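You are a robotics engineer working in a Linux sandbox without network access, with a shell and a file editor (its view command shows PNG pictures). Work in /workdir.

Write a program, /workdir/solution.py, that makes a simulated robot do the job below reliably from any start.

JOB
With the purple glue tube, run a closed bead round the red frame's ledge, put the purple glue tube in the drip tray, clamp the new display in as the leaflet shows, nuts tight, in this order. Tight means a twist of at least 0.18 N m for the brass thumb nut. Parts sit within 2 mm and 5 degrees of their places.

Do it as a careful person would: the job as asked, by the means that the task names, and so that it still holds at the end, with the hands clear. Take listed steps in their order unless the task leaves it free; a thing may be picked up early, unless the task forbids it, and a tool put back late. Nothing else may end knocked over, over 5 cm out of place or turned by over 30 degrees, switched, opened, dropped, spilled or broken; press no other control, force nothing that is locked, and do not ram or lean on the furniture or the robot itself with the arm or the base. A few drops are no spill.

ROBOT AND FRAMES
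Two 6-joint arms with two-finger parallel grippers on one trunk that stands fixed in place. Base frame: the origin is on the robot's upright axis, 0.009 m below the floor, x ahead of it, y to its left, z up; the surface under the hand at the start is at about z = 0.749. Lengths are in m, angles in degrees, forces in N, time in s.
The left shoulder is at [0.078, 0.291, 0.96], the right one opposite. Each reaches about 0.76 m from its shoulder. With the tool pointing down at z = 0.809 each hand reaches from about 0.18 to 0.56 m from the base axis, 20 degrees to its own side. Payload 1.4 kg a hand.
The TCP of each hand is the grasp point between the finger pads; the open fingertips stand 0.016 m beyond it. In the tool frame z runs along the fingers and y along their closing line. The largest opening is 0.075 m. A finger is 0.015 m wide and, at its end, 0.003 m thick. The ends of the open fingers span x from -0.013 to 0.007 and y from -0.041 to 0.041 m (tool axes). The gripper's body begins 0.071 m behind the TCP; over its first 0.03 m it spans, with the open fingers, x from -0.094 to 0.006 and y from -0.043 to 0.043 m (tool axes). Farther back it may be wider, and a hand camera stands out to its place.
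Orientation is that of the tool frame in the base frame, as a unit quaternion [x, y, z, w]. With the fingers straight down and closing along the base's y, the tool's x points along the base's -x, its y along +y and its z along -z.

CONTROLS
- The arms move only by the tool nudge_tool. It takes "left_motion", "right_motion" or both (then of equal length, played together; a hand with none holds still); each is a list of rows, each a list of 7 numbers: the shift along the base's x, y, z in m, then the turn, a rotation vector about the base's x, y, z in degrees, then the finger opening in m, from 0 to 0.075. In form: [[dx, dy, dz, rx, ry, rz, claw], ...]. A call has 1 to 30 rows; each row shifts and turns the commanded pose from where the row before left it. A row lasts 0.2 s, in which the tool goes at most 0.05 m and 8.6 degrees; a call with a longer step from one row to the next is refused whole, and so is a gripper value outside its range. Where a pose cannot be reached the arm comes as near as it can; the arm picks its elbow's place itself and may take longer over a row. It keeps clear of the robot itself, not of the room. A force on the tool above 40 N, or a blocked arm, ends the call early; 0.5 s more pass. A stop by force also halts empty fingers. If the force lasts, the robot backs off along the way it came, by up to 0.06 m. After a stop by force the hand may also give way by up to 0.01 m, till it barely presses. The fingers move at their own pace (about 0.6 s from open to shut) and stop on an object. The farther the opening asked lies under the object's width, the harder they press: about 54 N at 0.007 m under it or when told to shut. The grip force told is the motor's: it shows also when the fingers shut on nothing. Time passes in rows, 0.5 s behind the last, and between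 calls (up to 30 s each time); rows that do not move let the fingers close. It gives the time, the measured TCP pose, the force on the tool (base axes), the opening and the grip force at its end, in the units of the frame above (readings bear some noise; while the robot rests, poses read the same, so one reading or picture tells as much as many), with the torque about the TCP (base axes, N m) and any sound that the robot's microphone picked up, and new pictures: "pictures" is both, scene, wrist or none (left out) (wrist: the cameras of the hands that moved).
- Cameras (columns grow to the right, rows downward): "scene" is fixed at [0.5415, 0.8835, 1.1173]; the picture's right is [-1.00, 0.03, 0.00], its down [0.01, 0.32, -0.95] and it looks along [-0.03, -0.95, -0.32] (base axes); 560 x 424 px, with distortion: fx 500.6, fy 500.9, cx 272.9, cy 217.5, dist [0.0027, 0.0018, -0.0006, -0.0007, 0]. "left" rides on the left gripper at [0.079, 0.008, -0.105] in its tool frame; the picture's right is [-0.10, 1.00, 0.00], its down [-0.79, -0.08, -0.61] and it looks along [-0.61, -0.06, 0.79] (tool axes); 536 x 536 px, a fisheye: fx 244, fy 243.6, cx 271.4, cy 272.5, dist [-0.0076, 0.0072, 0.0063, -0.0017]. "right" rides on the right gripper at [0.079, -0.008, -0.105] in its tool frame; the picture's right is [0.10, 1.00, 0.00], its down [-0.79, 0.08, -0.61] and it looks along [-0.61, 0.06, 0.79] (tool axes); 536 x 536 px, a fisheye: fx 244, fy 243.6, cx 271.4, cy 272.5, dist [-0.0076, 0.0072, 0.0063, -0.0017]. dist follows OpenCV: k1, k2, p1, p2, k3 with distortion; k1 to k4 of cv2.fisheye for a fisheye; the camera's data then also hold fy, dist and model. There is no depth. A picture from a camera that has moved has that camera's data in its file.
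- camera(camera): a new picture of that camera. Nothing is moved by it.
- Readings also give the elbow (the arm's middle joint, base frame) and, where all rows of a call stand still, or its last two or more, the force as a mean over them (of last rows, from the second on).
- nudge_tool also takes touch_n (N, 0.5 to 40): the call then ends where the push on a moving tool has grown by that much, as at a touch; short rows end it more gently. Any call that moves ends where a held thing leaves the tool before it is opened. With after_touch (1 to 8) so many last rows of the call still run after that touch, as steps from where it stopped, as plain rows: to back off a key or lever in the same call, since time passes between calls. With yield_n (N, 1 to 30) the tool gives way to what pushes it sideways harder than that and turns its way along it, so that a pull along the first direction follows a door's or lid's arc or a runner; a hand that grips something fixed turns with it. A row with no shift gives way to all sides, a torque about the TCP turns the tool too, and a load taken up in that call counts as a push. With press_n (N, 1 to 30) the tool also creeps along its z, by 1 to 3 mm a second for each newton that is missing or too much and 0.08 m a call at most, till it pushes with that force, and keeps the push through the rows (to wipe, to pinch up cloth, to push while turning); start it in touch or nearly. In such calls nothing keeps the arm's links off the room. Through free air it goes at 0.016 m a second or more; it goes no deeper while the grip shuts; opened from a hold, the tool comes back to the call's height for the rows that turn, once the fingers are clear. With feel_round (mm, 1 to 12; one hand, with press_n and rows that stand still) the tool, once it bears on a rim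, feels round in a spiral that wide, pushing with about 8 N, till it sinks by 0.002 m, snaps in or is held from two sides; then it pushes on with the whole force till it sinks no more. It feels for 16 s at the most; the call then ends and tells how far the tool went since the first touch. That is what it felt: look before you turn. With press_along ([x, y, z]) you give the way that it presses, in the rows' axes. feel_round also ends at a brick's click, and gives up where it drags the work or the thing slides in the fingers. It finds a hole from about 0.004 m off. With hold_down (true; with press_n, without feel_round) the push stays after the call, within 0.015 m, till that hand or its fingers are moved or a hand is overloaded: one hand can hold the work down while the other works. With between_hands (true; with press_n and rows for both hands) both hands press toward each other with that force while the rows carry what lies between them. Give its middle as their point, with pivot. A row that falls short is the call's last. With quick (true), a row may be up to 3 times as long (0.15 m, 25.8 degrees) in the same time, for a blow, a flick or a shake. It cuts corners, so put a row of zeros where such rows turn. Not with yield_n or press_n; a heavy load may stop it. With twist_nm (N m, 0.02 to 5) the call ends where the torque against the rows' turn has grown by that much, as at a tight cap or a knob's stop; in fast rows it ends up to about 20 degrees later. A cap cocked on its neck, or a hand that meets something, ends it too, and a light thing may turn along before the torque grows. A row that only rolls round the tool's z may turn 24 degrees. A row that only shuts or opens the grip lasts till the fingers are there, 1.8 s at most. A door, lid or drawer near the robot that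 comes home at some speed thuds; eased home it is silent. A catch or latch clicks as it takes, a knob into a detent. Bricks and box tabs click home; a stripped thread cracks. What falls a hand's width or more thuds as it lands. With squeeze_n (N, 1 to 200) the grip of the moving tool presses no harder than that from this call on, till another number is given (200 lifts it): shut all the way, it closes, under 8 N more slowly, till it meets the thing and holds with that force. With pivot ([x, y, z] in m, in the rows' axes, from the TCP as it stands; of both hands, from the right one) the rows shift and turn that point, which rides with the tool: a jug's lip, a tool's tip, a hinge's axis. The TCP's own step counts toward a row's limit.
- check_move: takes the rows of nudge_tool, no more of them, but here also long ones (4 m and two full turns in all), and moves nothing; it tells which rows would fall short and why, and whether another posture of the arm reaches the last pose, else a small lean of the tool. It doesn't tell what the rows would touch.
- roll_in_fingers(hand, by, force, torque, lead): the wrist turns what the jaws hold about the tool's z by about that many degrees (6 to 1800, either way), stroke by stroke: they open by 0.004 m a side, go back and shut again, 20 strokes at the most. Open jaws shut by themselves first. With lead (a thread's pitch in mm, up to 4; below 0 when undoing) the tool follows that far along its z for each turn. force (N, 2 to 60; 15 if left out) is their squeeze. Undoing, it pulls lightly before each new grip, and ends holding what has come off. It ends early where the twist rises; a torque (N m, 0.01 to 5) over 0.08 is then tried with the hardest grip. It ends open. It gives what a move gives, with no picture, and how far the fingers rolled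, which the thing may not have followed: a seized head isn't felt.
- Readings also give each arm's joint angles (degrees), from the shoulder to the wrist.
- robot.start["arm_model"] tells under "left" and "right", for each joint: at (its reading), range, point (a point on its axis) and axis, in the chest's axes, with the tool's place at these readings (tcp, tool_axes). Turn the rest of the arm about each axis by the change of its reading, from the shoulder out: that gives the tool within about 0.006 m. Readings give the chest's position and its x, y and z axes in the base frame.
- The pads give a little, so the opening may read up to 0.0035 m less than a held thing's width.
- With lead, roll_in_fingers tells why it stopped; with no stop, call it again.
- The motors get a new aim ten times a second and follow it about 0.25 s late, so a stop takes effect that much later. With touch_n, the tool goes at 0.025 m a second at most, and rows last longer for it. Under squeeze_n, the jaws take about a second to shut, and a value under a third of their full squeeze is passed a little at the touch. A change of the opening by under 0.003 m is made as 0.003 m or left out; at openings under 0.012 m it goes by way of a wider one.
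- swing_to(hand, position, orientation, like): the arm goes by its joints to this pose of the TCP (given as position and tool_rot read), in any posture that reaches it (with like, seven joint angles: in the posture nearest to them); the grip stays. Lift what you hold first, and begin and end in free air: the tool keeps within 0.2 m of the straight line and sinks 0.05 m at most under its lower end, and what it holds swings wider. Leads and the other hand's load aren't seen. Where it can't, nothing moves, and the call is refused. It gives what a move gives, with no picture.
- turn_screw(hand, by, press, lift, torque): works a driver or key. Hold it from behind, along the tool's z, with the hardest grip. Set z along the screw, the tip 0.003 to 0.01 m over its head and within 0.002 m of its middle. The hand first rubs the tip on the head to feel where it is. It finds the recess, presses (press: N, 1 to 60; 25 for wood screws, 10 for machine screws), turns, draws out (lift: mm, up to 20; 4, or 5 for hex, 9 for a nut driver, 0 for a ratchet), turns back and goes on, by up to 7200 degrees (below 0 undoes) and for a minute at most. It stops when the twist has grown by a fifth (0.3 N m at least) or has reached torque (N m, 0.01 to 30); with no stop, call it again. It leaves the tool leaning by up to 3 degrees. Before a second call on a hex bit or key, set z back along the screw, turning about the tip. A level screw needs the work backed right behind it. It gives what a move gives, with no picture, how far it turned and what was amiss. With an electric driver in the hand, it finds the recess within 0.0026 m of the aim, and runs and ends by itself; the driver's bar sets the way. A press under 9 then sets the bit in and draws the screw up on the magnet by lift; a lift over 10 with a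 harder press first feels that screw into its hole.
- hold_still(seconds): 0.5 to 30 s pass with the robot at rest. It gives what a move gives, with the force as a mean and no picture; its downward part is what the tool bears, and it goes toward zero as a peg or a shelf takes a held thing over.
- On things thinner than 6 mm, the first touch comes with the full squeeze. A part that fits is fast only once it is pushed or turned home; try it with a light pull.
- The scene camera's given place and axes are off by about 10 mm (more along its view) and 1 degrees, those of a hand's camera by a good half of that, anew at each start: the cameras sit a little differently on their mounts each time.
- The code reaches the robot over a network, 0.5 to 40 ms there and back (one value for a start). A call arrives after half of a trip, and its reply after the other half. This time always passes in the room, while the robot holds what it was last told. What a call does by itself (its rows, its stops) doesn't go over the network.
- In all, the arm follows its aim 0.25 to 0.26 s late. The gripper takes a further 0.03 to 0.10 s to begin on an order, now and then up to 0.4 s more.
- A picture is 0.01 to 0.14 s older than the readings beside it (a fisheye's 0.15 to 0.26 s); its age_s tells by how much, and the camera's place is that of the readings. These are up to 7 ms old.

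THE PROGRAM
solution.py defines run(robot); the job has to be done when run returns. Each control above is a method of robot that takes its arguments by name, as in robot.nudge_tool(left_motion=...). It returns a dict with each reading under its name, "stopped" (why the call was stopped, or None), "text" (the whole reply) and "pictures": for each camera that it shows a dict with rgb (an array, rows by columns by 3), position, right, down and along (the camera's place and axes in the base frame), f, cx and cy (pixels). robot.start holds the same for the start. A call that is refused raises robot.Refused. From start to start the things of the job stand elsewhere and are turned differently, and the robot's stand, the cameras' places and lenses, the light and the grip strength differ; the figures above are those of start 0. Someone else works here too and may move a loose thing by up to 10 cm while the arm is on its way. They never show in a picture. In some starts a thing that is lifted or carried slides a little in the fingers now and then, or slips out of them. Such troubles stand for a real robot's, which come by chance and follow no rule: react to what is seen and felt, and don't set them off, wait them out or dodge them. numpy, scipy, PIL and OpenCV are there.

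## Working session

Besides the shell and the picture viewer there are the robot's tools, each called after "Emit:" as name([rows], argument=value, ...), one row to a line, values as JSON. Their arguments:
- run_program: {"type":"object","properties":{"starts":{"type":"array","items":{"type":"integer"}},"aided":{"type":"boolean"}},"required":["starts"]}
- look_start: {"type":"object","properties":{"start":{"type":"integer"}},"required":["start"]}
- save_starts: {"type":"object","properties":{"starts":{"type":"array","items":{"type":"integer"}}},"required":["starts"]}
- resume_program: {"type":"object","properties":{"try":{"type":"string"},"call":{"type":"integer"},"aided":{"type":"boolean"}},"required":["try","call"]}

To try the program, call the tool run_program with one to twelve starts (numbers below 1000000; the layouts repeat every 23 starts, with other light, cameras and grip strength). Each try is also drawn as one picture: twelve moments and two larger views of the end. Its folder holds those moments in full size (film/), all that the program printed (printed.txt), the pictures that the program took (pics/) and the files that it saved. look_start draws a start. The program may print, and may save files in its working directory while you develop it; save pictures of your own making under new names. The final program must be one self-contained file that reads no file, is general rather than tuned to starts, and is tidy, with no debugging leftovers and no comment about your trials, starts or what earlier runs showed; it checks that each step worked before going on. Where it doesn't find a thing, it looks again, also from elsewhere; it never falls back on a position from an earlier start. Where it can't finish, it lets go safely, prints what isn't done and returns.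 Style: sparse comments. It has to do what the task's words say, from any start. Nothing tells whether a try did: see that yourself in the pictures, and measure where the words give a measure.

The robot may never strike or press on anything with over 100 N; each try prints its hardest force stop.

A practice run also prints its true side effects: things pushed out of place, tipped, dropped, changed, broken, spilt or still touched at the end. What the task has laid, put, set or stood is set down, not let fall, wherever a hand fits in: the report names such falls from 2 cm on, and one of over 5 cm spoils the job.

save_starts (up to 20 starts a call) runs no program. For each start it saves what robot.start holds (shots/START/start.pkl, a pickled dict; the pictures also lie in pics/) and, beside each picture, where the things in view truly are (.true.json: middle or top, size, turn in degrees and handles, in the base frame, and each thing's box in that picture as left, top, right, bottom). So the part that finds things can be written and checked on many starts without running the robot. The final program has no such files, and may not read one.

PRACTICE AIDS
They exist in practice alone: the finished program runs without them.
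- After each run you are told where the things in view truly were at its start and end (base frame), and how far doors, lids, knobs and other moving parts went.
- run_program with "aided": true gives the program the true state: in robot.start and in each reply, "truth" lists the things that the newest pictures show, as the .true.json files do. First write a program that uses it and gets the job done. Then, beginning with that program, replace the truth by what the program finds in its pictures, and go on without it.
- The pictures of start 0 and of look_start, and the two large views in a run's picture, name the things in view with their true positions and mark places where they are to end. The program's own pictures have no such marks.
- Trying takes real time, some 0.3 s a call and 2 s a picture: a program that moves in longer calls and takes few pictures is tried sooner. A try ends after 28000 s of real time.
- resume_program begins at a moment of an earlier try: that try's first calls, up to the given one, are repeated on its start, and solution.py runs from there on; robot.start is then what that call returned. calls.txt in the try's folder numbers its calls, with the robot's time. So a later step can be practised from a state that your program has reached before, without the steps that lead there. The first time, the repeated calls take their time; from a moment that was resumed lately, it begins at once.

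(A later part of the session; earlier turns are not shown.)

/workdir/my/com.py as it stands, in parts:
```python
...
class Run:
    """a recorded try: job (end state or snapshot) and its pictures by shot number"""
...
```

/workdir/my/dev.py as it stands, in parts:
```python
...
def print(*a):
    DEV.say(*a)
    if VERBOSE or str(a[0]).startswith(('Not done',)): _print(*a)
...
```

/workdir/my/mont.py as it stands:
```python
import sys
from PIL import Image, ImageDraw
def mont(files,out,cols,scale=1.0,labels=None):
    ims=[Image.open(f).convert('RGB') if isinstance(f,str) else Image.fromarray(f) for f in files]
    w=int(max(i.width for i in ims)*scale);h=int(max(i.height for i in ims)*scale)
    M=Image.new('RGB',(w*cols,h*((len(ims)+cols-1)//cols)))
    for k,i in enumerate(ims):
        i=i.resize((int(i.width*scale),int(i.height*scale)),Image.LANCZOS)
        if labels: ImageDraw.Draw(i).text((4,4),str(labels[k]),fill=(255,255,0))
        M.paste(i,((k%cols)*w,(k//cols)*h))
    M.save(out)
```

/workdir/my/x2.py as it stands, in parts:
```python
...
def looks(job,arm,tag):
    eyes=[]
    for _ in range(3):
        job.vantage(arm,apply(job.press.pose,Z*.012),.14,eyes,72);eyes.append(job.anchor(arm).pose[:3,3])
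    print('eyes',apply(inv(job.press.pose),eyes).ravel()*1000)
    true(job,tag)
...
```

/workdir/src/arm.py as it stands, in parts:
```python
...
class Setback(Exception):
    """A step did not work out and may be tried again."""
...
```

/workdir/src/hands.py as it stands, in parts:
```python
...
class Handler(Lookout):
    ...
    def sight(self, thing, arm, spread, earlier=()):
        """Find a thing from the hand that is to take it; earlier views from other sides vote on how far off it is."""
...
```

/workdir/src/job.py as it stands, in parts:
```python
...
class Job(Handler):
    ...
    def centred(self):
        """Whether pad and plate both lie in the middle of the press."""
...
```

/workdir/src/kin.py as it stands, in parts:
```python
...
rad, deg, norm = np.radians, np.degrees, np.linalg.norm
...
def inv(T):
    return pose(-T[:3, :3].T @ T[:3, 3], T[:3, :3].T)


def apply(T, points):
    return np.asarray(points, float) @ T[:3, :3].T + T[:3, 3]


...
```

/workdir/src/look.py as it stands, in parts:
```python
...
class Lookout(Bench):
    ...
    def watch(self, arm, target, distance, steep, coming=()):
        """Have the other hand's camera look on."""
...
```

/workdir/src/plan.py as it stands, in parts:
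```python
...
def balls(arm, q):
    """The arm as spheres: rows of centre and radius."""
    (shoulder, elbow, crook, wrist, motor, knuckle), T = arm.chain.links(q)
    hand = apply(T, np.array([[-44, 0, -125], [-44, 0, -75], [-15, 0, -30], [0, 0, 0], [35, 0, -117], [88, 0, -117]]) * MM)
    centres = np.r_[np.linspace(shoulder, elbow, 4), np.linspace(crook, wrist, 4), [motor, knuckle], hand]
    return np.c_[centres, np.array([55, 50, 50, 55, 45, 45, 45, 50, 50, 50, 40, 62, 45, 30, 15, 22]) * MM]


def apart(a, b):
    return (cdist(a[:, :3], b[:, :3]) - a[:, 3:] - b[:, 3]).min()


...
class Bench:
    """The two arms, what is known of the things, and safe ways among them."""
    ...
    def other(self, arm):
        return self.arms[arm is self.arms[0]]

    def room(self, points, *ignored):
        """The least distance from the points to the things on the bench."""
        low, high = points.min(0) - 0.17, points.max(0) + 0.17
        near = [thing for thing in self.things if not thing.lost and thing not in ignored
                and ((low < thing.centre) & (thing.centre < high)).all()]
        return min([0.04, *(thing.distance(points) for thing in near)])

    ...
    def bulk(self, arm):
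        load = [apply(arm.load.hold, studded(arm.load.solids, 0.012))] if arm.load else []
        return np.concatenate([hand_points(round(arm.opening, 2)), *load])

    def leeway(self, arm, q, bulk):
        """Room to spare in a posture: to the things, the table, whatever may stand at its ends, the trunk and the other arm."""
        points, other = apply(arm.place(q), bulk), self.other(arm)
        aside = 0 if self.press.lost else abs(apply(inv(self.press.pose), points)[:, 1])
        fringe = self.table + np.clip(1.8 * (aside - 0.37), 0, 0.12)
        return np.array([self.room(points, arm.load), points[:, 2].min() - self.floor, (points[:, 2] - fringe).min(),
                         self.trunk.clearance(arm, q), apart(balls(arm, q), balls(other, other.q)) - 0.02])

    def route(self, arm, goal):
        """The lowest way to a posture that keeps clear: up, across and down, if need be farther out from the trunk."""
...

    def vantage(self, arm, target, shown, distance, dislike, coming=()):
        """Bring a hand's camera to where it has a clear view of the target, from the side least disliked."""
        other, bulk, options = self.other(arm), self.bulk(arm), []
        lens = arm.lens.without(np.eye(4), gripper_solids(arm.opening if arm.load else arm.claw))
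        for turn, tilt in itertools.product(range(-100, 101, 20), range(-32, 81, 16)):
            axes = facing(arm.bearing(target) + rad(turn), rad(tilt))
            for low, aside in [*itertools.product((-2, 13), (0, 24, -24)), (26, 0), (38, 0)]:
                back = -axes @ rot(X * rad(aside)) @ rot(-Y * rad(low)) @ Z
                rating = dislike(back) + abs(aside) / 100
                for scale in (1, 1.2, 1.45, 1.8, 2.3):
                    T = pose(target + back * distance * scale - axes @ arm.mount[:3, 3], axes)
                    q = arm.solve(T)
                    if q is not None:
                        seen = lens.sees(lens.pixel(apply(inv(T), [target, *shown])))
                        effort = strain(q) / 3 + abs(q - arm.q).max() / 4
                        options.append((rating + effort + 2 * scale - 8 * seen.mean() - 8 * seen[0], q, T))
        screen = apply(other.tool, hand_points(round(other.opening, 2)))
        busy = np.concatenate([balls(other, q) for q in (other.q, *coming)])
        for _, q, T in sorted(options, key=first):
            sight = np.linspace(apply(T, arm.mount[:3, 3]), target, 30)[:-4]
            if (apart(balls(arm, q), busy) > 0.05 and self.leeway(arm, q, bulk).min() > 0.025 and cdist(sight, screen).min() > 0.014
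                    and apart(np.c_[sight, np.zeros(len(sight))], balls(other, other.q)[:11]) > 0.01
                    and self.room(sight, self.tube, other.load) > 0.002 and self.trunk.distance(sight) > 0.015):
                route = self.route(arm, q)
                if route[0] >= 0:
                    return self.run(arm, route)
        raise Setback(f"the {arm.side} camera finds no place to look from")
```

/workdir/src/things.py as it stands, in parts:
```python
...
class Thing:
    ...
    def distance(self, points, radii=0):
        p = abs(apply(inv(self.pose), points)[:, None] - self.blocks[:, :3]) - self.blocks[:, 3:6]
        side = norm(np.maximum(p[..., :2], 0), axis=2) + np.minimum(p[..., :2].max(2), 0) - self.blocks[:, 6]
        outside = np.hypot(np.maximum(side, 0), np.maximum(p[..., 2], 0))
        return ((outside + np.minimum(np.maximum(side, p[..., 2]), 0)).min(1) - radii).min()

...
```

View /workdir/my/m0.png

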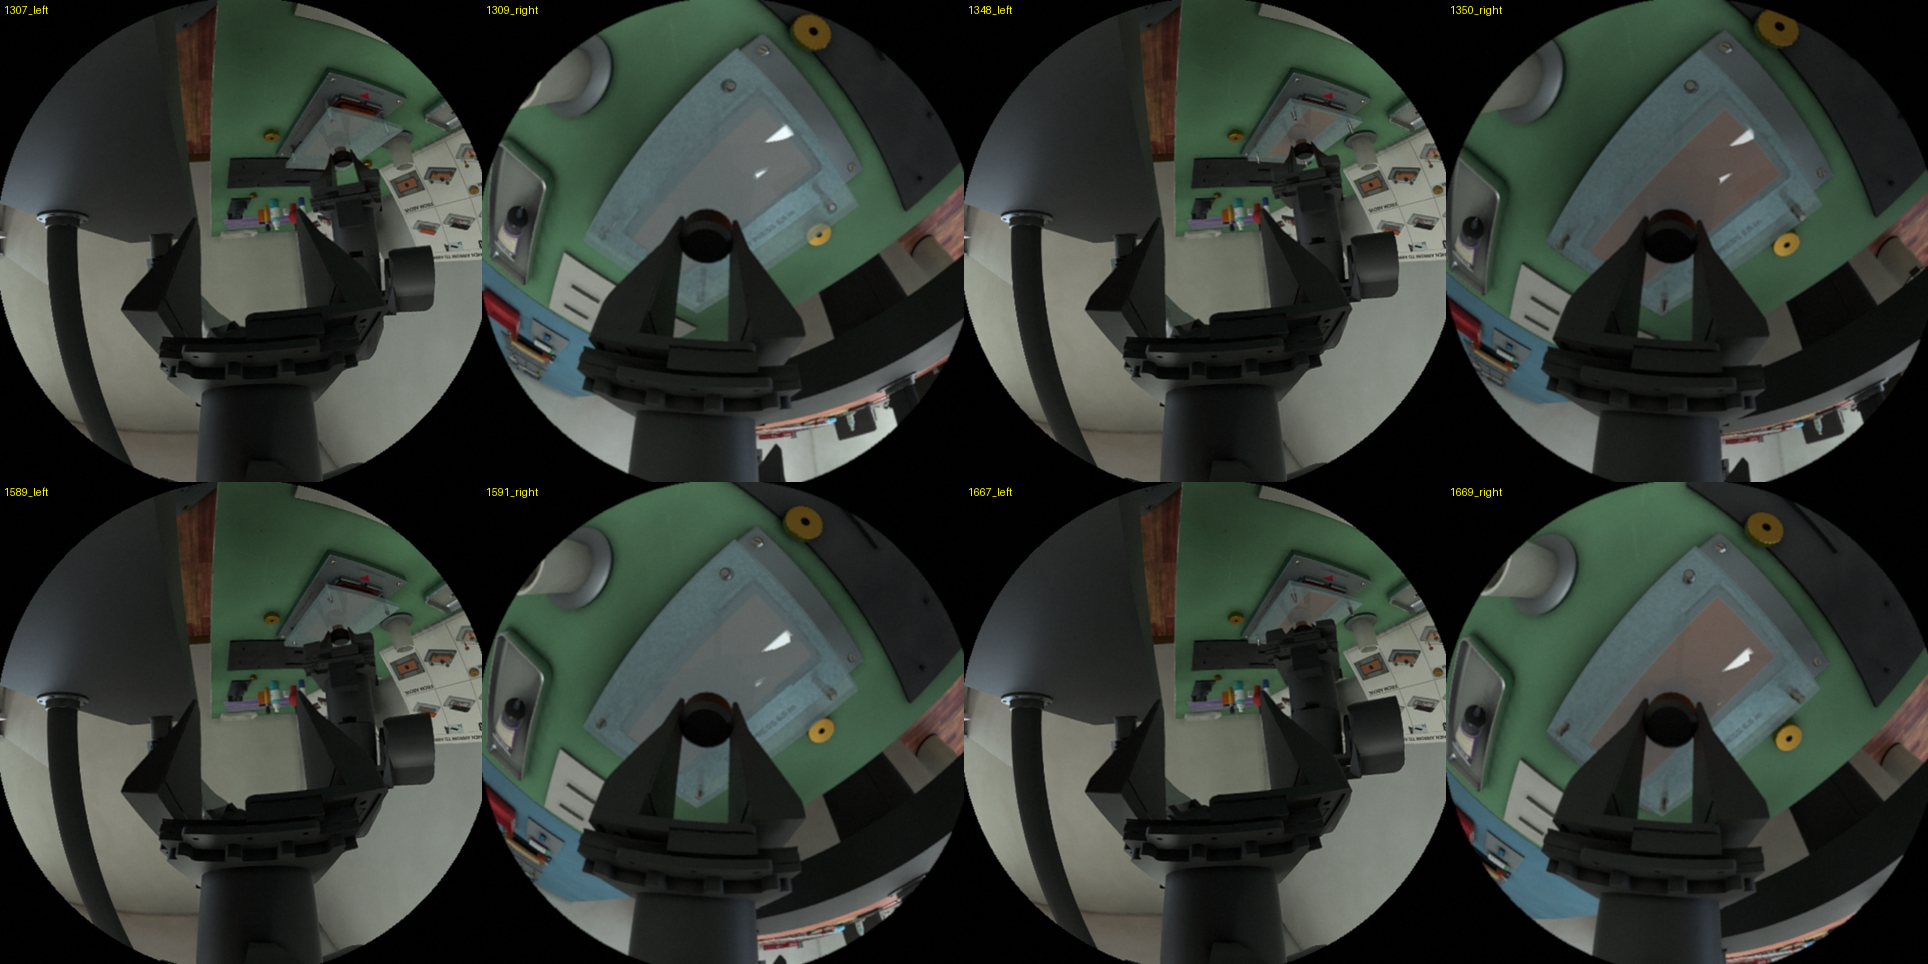

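Emit:
run_program(starts=[213], aided=true)

```text
start 213: the program ran to its end; ended at 618 s after 436 calls; force stops 0; side effects: none; picture: runs/080_start213/film.png
truly, at the start (base frame, m): purple glue tube middle [0.545, 0.046, 0.828], turned 1.0 degrees; red frame middle [0.386, 0.044, 0.754], turned -179.0 degrees; drip top [0.548, 0.248, 0.743], turned -88.0 degrees; new display middle [0.305, 0.302, 0.752], turned -176.0 degrees; rubber press pad middle [0.409, 0.309, 0.756], turned -86.0 degrees; clear press plate middle [0.455, -0.274, 0.764], turned -3.0 degrees; brass thumb nut middle [0.555, -0.069, 0.746], turned -13.0 degrees; brass thumb nut middle [0.294, -0.002, 0.746], turned 131.0 degrees; brass thumb nut middle [0.437, -0.092, 0.752], turned 39.0 degrees; brass thumb nut middle [0.337, -0.341, 0.746], turned 2.0 degrees; teal mister middle [0.428, -0.42, 0.793], turned -89.0 degrees; yellow lens brush middle [0.421, -0.501, 0.791], turned -89.0 degrees; cleaning caddy middle [0.311, -0.503, 0.756], turned -89.0 degrees; display rest middle [0.355, 0.305, 0.745], turned -86.0 degrees; orange squeegee middle [0.432, -0.575, 0.77], turned -69.0 degrees; blue swab tube middle [0.528, -0.403, 0.78], turned -89.0 degrees
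truly, at the end (base frame, m): purple glue tube middle [0.551, 0.245, 0.754], turned 13.0 degrees; red frame middle [0.386, 0.044, 0.754], turned -179.0 degrees; drip top [0.548, 0.248, 0.743], turned -88.0 degrees; new display middle [0.387, 0.043, 0.757], turned -178.0 degrees; rubber press pad middle [0.387, 0.043, 0.762], turned -88.0 degrees; clear press plate middle [0.385, 0.043, 0.783], turned 92.0 degrees; brass thumb nut middle [0.555, -0.069, 0.746], turned -13.0 degrees; brass thumb nut middle [0.294, -0.002, 0.746], turned 131.0 degrees; brass thumb nut middle [0.437, -0.092, 0.752], turned 39.0 degrees; brass thumb nut middle [0.337, -0.341, 0.746], turned 2.0 degrees; glue stand middle [0.545, 0.046, 0.77], turned -89.0 degrees; clamp rest middle [0.379, -0.182, 0.745], turned -86.0 degrees; display rest middle [0.355, 0.305, 0.745], turned -86.0 degrees; drip tray middle [0.548, 0.248, 0.748], turned -88.0 degrees; leaflet middle [0.734, 0.104, 0.871], turned -92.0 degrees
Not done: the press plate over the studs
0:86.9 1:86.9 2:252.7 3:289.6 4:366.3 5:436.9 6:617.7 pics 96 cpu 90
```

```bash
cd /workdir; sed -n '/== step 5/,$p' runs/080_start213/detail.txt | sed 's/ col [^E]*/ /' | cut -c1-165 | uniq -c | cut -c7-
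```

```text
1 [67] == step 5 the rubber pad onto the display True 436.9 cpu 46
1 [67] choose press plate right cost 0.4 q [  4.  42.   3.  40.   7. -30.] tilt 7 b 0.0 u 0.0 s 0
1 [68] refit press plate 279 0.95 True d [-0.7  0.2 -1.5 -0.2  0.  -0.2] at [  59.2 -315.8   -4.8    5.3   -5.3   85.5] ERR [-4.3  1.3 -1.8]
1 [69] refit press plate 278 0.98 True d [ 1.4 -1.3  1.3  0.4 -0.5  0. ] at [  60.6 -317.1   -3.6    5.3   -6.    85.5] ERR [-3.  -0.2 -0.5]
1 [69] votes [0. 0. 0.] ERR [-3.  -0.2 -0.5]
1 [70] refit press plate 274 0.99 True d [-0.7 -0.2 -0.2 -0.1  0.1 -0.2] at [  60.  -317.4   -3.8    5.3   -5.9   85.4] ERR [-3.7 -0.3 -0.7]
1 [70] votes [0. 0. 0.] ERR [-3.7 -0.3 -0.7]
1 [70] clasped 0.0296 10.8
1 [70] gripped press plate 0.0292 38.7
1 [70] bring cost 0.0 [ 54.  50. -22.  57.   0. -75.]
1 [71] anchor left 482 0.67 [ 0.3 -0.3  2.2]
1 [72] anchor right 329 0.56 [-0.5  0.  -0.8]
1 [72] measure2 press plate 444 0.90 True d [ 0.3 -0.1 -0.6 -0.3 -0.2  0.2] at [  -4.9    3.6   54.6   -0.5    0.3 -179.7] ERR [ 0.1 -0.5 -0.2]
1 [73] anchor left 385 0.74 [ 0.  -0.1 -0.7]
1 [74] WEAK right 338 0.53 [-1.   0.8  0.4]
1 [74] measure4 press plate 443 0.91 True d [-0.   0.   0.1  0.2  0.1 -0. ] at [  -0.     2.1   46.9    0.4    0.5 -179.5] ERR [-1.1  1.  -0.9]
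1 [75] anchor left 261 0.61 [ 0.2  0.  -0.1]
1 [76] WEAK right 344 0.54 [-0.7  0.1 -0.1]
1 [76] measure6 press plate 448 0.92 True d [-0.   0.  -0.1  0.1  0.1  0. ] at [   0.3    1.    37.9    0.7   -0.1 -179.6] ERR [-0.8  1.1  1.1]
1 [76] align [-0.8 -2.3  0.1  0.1  0.6 -1.2]
1 [77] anchor left 270 0.61 [ 0.  0. -0.]
1 [78] WEAK right 335 0.54 [ 1.2 -1.1 -2.6]
1 [78] measure8 press plate 401 0.82 True d [ 0.  -0.   0.1  0.  -0.   0. ] at [  0.7  -1.2  35.4   0.5   0.1 179.5] ERR [-0.2 -0.2 -2.4]
1 [78] align [-1.4  2.8  2.6  0.1 -0.5  1.7]
1 [79] anchor left 273 0.63 [-0.  0. -0.]
1 [80] anchor right 367 0.58 [ 1.1 -1.   1.4]
1 [80] measure8 press plate 446 0.92 True d [-0.   0.  -0.   0.1 -0.   0. ] at [  1.4  -1.   39.3  -0.7   0.2 179.7] ERR [-0.7  0.  -0.5]
1 [80] align [-3.1  2.4 -1.3  0.2  0.6  0.9]
1 [81] anchor left 275 0.64 [0.  0.  0.1]
1 [82] WEAK right 327 0.51 [ 0.4 -0.6  0.2]
1 [82] measure8 press plate 423 0.87 True d [-0.   0.  -0.1 -0.1 -0.   0. ] at [  0.4  -0.1  38.9   0.3  -0.7 179.8] ERR [ 0.5 -0.3 -0.9]
1 [82] align [-0.9  0.3 -0.9 -0.6 -0.3  0.7]
1 [83] anchor left 265 0.58 [ 0.1 -0.1 -0.1]
1 [84] WEAK right 338 0.54 [-0.6  1.4  0. ]
1 [84] measure8 press plate 433 0.89 True d [ 0.  -0.   0.1  0.  -0.1  0. ] at [  -0.4    0.8   31.4    0.1   -0.5 -179.4] ERR [-1.4  0.9 -0.4]
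1 [84] thread [-0.4  0.8 -6.6]
1 [85] WEAK left 249 0.52 [ 0.1  0.1 -0.5]
1 [86] anchor right 307 0.56 [-0.1 -0.4  0.2]
1 [86] measure8 press plate 397 0.82 True d [-0.   0.  -0.1 -0.1 -0.   0. ] at [ -0.7  -0.3  22.   -0.1  -0.5 179.5] ERR [ 0.3  0.6 -0.8]
1 [86] align [ 0.3 -0.3  0.  -0.4  0.1  1.6]
1 [87] WEAK left 246 0.53 [-0.1  0.   0.1]
1 [88] WEAK right 304 0.55 [0.4 1.5 3.4]
1 [88] measure2 press plate 334 0.69 True d [ 1.1 -1.1 -5.3  0.2 -0.2 -0. ] at [   1.    -0.3   20.     1.1    1.  -179.3] ERR [ 0.8 -0.5 -2.8]
1 [88] align [-2.1 -0.3  2.  -0.9  1.  -2.2]
1 [89] WEAK left 251 0.53 [-0. -0.  0.]
1 [90] anchor right 288 0.58 [ 0.2 -0.9 -3.2]
1 [90] measure2 press plate 433 0.89 True d [-0.8  1.3  5.2 -0.3  0.2  0.2] at [  -1.    -0.3   23.5   -0.5   -0.1 -180. ] ERR [ 0.1  0.7 -0.3]
1 [90] align [ 0.8 -0.3 -1.5  0.1 -0.4 -0. ]
1 [91] WEAK left 242 0.51 [-0.1 -0.   0. ]
1 [92] WEAK right 288 0.55 [-0.2 -0.2 -0.6]
1 [92] measure4 press plate 429 0.89 True d [-0.  0. -0.  0. -0.  0.] at [ -0.8  -0.7  21.2   0.1  -0.  179.9] ERR [ 0.2  0.3 -0.6]
1 [92] align [ 0.5  0.2  0.8 -0.  -0.1  0.3]
1 [93] anchor left 319 0.71 [-0.  -0.   0.2]
1 [94] WEAK right 234 0.52 [ 1.5 -0.6  1.8]
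1 [94] measure2 press plate 329 0.69 True d [-1.5 -0.1 -1.1 -0.3 -0.5  0.1] at [  -0.7   -1.2   15.6   -0.1   -0.1 -179.9] ERR [ 0.3 -0.2 -1.2]
1 [94] thread [-0.3 -0.7 -6.4]
1 [95] anchor left 291 0.67 [-0.1 -0.   0.2]
1 [96] anchor right 296 0.58 [ 0.3 -0.6 -2.1]
1 [96] refit press plate 474 0.82 True d [-0.3 -1.3 -0.1 -0.1  0.4  0. ] at [  -0.3   -1.3   15.4   -0.7   -0.2 -180. ] ERR [ 0.9 -0.2 -0.4]
1 [96] check press plate [ 0.3  1.3 -0.1  0.1 -0.4  0. ]
2 [96] Setback: the left camera finds no place to look from.
1 [96] == step 6 the press plate over the studs False 617.7 cpu 90
1 [96] Not done: the press plate over the studs
```

```bash
cd /workdir && cat > my/v1.py <<'E'
import sys,collections,inspect; sys.path.insert(0,'my')
import com
from com import *
src=open('src/plan.py').read();src=src[src.index('    def vantage'):];src=src[:src.index('            if (apart(balls(arm, q), busy)')]
src+='''            tests=(apart(balls(arm, q), busy) > 0.05,self.leeway(arm, q, bulk).min() > 0.025,cdist(sight, screen).min() > 0.014,apart(np.c_[sight, np.zeros(len(sight))], balls(other, other.q)[:11]) > 0.01,self.room(sight, self.tube, other.load) > 0.002,self.trunk.distance(sight) > 0.015)
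            C[''.join(str(int(t)) for t in tests)]+=1
            if all(tests[:5]) and C['n']<6: C['n']+=1;print('   %.1f'%_,sight[0],'trunk %.0f'%(1000*self.trunk.distance(sight)),'route %.0f'%(1000*self.route(arm,q)[0]))
        print(len(options),'apart lee screen balls room trunk',{k:v for k,v in C.items() if k.count('0')<2});C.clear();raise Setback('x')
'''
import textwrap;C=collections.Counter();exec(textwrap.dedent(src));Bench.vantage=vantage
r=Run('080_start213');job=r.job;L,R=job.arms
print(deg(L.q).round(),deg(R.q).round(),job.leeway(L,L.q,job.bulk(L)))
with contextlib.suppress(Setback): job.centred()
R.q=r.looks[72][1][1];R.load=job.plate
with contextlib.suppress(Setback): job.watch(R,apply(job.press.pose,Z*.038),.2,35)
E
python my/v1.py
```

```text
[-22. -46.  61.  38. -39.  47.] [ 53.  49. -31.  69.   1. -75.] [0.04 0.17 0.18 0.03 0.04]
   -0.2 [0.35 0.24 1.02] trunk 206 route -18
   1.7 [0.56 0.27 0.91] trunk 243 route -73
   2.1 [0.56 0.27 0.91] trunk 243 route -100
2225 apart lee screen balls room trunk {'111111': 3, 'n': 3, '111101': 7, '011111': 1, '101111': 3}
   -11.9 [0.19 0.29 0.95] trunk 68 route 12
   -11.8 [0.09 0.14 0.97] trunk 56 route 3
   -11.5 [0.09 0.17 0.95] trunk 49 route 12
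   -11.4 [0.1  0.17 0.96] trunk 51 route 13
   -11.2 [0.19 0.37 1.04] trunk 88 route 13
   -11.1 [0.18 0.38 1.02] trunk 82 route 13
1564 apart lee screen balls room trunk {'111111': 44, 'n': 6, '011111': 5, '101111': 32, '110111': 5}
```

```bash
cd /workdir && cat > my/pv.py <<'E'
import sys,re,glob; sys.path.insert(0,'my')
from com import *
rows=[]
for f in sorted(glob.glob('runs/*/end.pkl')):
    name=f[5:-8]
    if int(name[:3])<50: continue
    txt=open(f[:-7]+'detail.txt').read()
    M=re.findall(r'\] (?:anchor|WEAK) \w+ (\d+) (\S+) \[.*?\]\n\[\d+\] (?:anchor|WEAK) (\w+) (\d+) (\S+) \[(.*?)\]\n\[(\d+)\] measure\d* press plate (\d+) (\S+) .*at \[(.*?)\].*ERR \[(.*?)\]',txt)
    if len(M)<4: continue
    try: r=Run(name)
    except Exception as e: continue
    n=int(M[2][6]);P=inv(r.job.press.pose);eye=apply(P,r.looks[n][1][3][:3,3]);w=apply(P,r.looks[n-1][1][3][:3,3])
    E=np.array([m[10].split() for m in M],float);J=np.array([m[5].split() for m in M[2:]],float)
    rows.append((round(deg(math.atan2(abs(eye[1]),eye[0]))),name[:3]+name[9:].rjust(5),M[0][2][0],round(norm(eye[:2])*1000),'w%d'%(norm(w)*100),'n%d'%len(M),round(np.mean([float(m[3]) for m in M])),'%.2f'%np.mean([float(m[4]) for m in M]),'J%.1f,%.1f'%(np.sqrt((J[:,:2]**2).sum(1).mean()),np.sqrt((J[:,2]**2).mean())),'E%.1f,%.1f'%(np.sqrt((E[:,:2]**2).sum(1).mean()),E[:,2].std())))
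for k,row in enumerate(sorted(rows)): print(*row,end='\n' if k%2 else '   |   ')
E
python my/pv.py; grep -n "def pin" -A18 src/arm.py; grep -n "^def sighting" -A10 src/*.py
```

```text
44 056  144 r 85 w37 n71 375 0.62 J1.1,0.7 E1.1,0.4   |   52 080  213 r 73 w37 n12 317 0.55 J1.2,1.8 E0.9,1.0
66 052  107 r 140 w31 n13 312 0.55 J0.3,0.3 E0.7,0.3   |   68 056  153 r 130 w31 n7 322 0.56 J0.5,0.3 E1.0,0.2
75 063  179 r 123 w26 n42 194 0.36 J1.8,1.4 E5.0,5.2   |   76 054  133 r 122 w26 n22 188 0.48 J1.5,0.5 E1.3,0.4
77 054  127 r 142 w31 n40 310 0.60 J0.5,0.7 E0.9,0.3   |   77 073 1093 r 149 w26 n12 361 0.61 J0.4,0.6 E0.7,0.3
84 054  136 r 109 w26 n24 285 0.67 J0.7,0.7 E0.9,0.5   |   85 073 1056 r 117 w26 n18 273 0.63 J0.6,0.7 E0.7,0.5
85 074 1056 r 115 w27 n73 290 0.62 J1.0,0.8 E1.1,0.5   |   86 063  164 r 151 w31 n22 215 0.56 J1.0,0.5 E1.5,0.6
87 054  118 r 148 w31 n17 262 0.65 J0.3,0.6 E0.9,0.3   |   87 054  123 l 139 w31 n7 252 0.47 J0.5,0.2 E0.5,0.3
90 056  145 r 112 w30 n10 321 0.65 J0.6,0.6 E0.6,0.3   |   95 073 1077 r 124 w31 n7 283 0.55 J0.6,0.3 E0.8,0.3
96 056  151 r 136 w30 n76 268 0.55 J1.2,0.4 E1.3,0.3   |   96 057  151 r 136 w31 n45 273 0.57 J0.9,0.5 E1.2,0.3
97 052  111 r 131 w31 n7 245 0.47 J0.7,0.4 E0.8,0.2   |   98 054  134 r 138 w31 n7 330 0.60 J0.7,0.5 E1.0,0.3
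114 052  106 r 92 w37 n11 361 0.66 J0.6,0.8 E1.3,0.4   |   114 056  152 r 85 w37 n8 333 0.60 J0.9,1.3 E1.2,0.7
115 074 1002 r 110 w26 n7 296 0.57 J0.7,1.1 E0.6,0.7   |   117 052  105 r 98 w26 n9 307 0.62 J0.5,0.6 E1.0,0.5
122 073 1021 r 79 w37 n37 301 0.58 J0.9,1.0 E0.9,0.6   |   125 073 1002 r 110 w26 n6 350 0.58 J0.4,0.7 E0.9,0.6
126 073 1040 r 130 w30 n7 275 0.51 J0.5,0.3 E0.4,0.5   |   127 054  120 r 126 w30 n9 247 0.46 J0.6,0.6 E0.8,0.4
127 063  183 r 104 w30 n99 255 0.46 J1.0,1.7 E1.1,1.5   |   128 052   97 r 148 w31 n9 288 0.55 J0.5,0.6 E0.5,0.5
128 052  113 r 100 w31 n12 392 0.68 J0.3,0.7 E0.5,0.3   |   131 056  138 l 120 w37 n13 315 0.58 J0.5,0.6 E0.6,0.3
133 052   92 l 122 w37 n7 354 0.63 J0.2,0.7 E0.4,0.3   |   134 056  147 r 82 w30 n14 351 0.56 J1.1,0.8 E1.1,0.4
139 063  178 r 119 w30 n34 294 0.49 J1.6,1.3 E2.4,1.7   |   144 054  132 r 110 w37 n7 337 0.61 J0.5,0.9 E0.7,0.3
144 056  149 r 134 w30 n14 309 0.58 J0.6,0.5 E1.0,0.3   |   144 063  177 r 74 w31 n17 337 0.58 J0.8,0.7 E1.0,0.4
145 054  137 r 122 w30 n13 328 0.61 J0.5,0.5 E0.7,0.2   |   145 073 1062 r 123 w38 n7 281 0.52 J0.5,0.2 E0.5,0.5
146 054  131 r 74 w30 n7 331 0.58 J0.3,0.8 E0.7,0.4   |   146 073 1000 r 125 w30 n6 279 0.52 J0.3,0.4 E0.5,0.4
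147 056  142 r 127 w31 n8 336 0.62 J0.6,0.3 E0.9,0.4   |   147 056  148 r 137 w30 n8 335 0.63 J0.2,0.7 E0.7,0.3
147 073 1091 r 133 w30 n9 269 0.50 J0.6,0.6 E0.8,0.6   |   148 073 1039 r 113 w30 n7 350 0.66 J0.3,0.1 E0.4,0.3
150 052  103 r 127 w30 n8 257 0.47 J0.6,0.4 E1.2,0.3   |   155 056  139 r 116 w30 n12 289 0.53 J0.7,0.6 E0.5,0.4
155 063  169 l 131 w37 n21 287 0.52 J0.7,0.5 E0.7,0.5   |   156 052  114 r 134 w30 n7 348 0.60 J0.4,0.4 E1.0,0.3
161 052   94 r 124 w37 n7 332 0.61 J0.6,0.3 E1.2,0.4   |   162 054  117 r 127 w37 n10 283 0.52 J1.4,0.2 E1.3,0.4
164 073 1052 r 111 w38 n9 331 0.57 J0.6,0.7 E0.7,0.2   |   165 073 1055 r 140 w37 n9 350 0.62 J0.3,0.3 E1.0,0.3
166 056  158 r 122 w30 n7 315 0.56 J0.4,0.5 E1.0,0.3   |   174 052  112 r 125 w30 n10 280 0.56 J0.4,0.5 E1.3,0.3
196:    def pin(self, sighting, mark):
197-        """Take up what is left of the arm's error in this posture."""
198-        def residuals(change):
199-            return np.r_[self.misfit(sighting, mark, change), (self.local + change) / rad(0.25)]
200-
201-        change = least_squares(residuals, np.zeros(6), x_scale=0.01).x
202-        slack = (JOINTS == 0) * (np.clip(self.q[0] + change[0], *self.play) - self.q[0])
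203-        self.q, self.local = self.q + slack, self.local + change - slack
204-
205-    def send(self, path, **options):
206-        for row in range(0, len(path), 30):
207-            rows = []
208-            for q in path[row:row + 30]:
209-                T = self.chain.forward(q)
210-                step = gap(self.aim, T)
211-                rows.append([*step[:3].tolist(), *deg(step[3:]).tolist(), float(self.claw)])
212-                self.aim = T
213-            try:
214-                reply = self.robot.nudge_tool(**{self.side + "_motion": rows}, **options)
src/arm.py:94:def sighting(view, fit, shift=0.0, turn=0.0):
src/arm.py-95-    """A landmark's pose in the camera's frame, with the matrix that whitens its errors."""
src/arm.py-96-    seen = inv(view.pose) @ fit.pose
src/arm.py-97-    lever = np.eye(6)
src/arm.py-98-    lever[:3, 3:] = np.cross(np.eye(3), inv(seen)[:3, 3])
src/arm.py-99-    cover = 2 * fit.cover + lever * np.repeat([shift, turn], 3) ** 2 @ lever.T
src/arm.py-100-    return view.q, seen, np.linalg.inv(np.linalg.cholesky(cover))
src/arm.py-101-
src/arm.py-102-
src/arm.py-103-def sag(q):
src/arm.py-104-    lift, fore, hand = np.cumsum(q[1:4])
```

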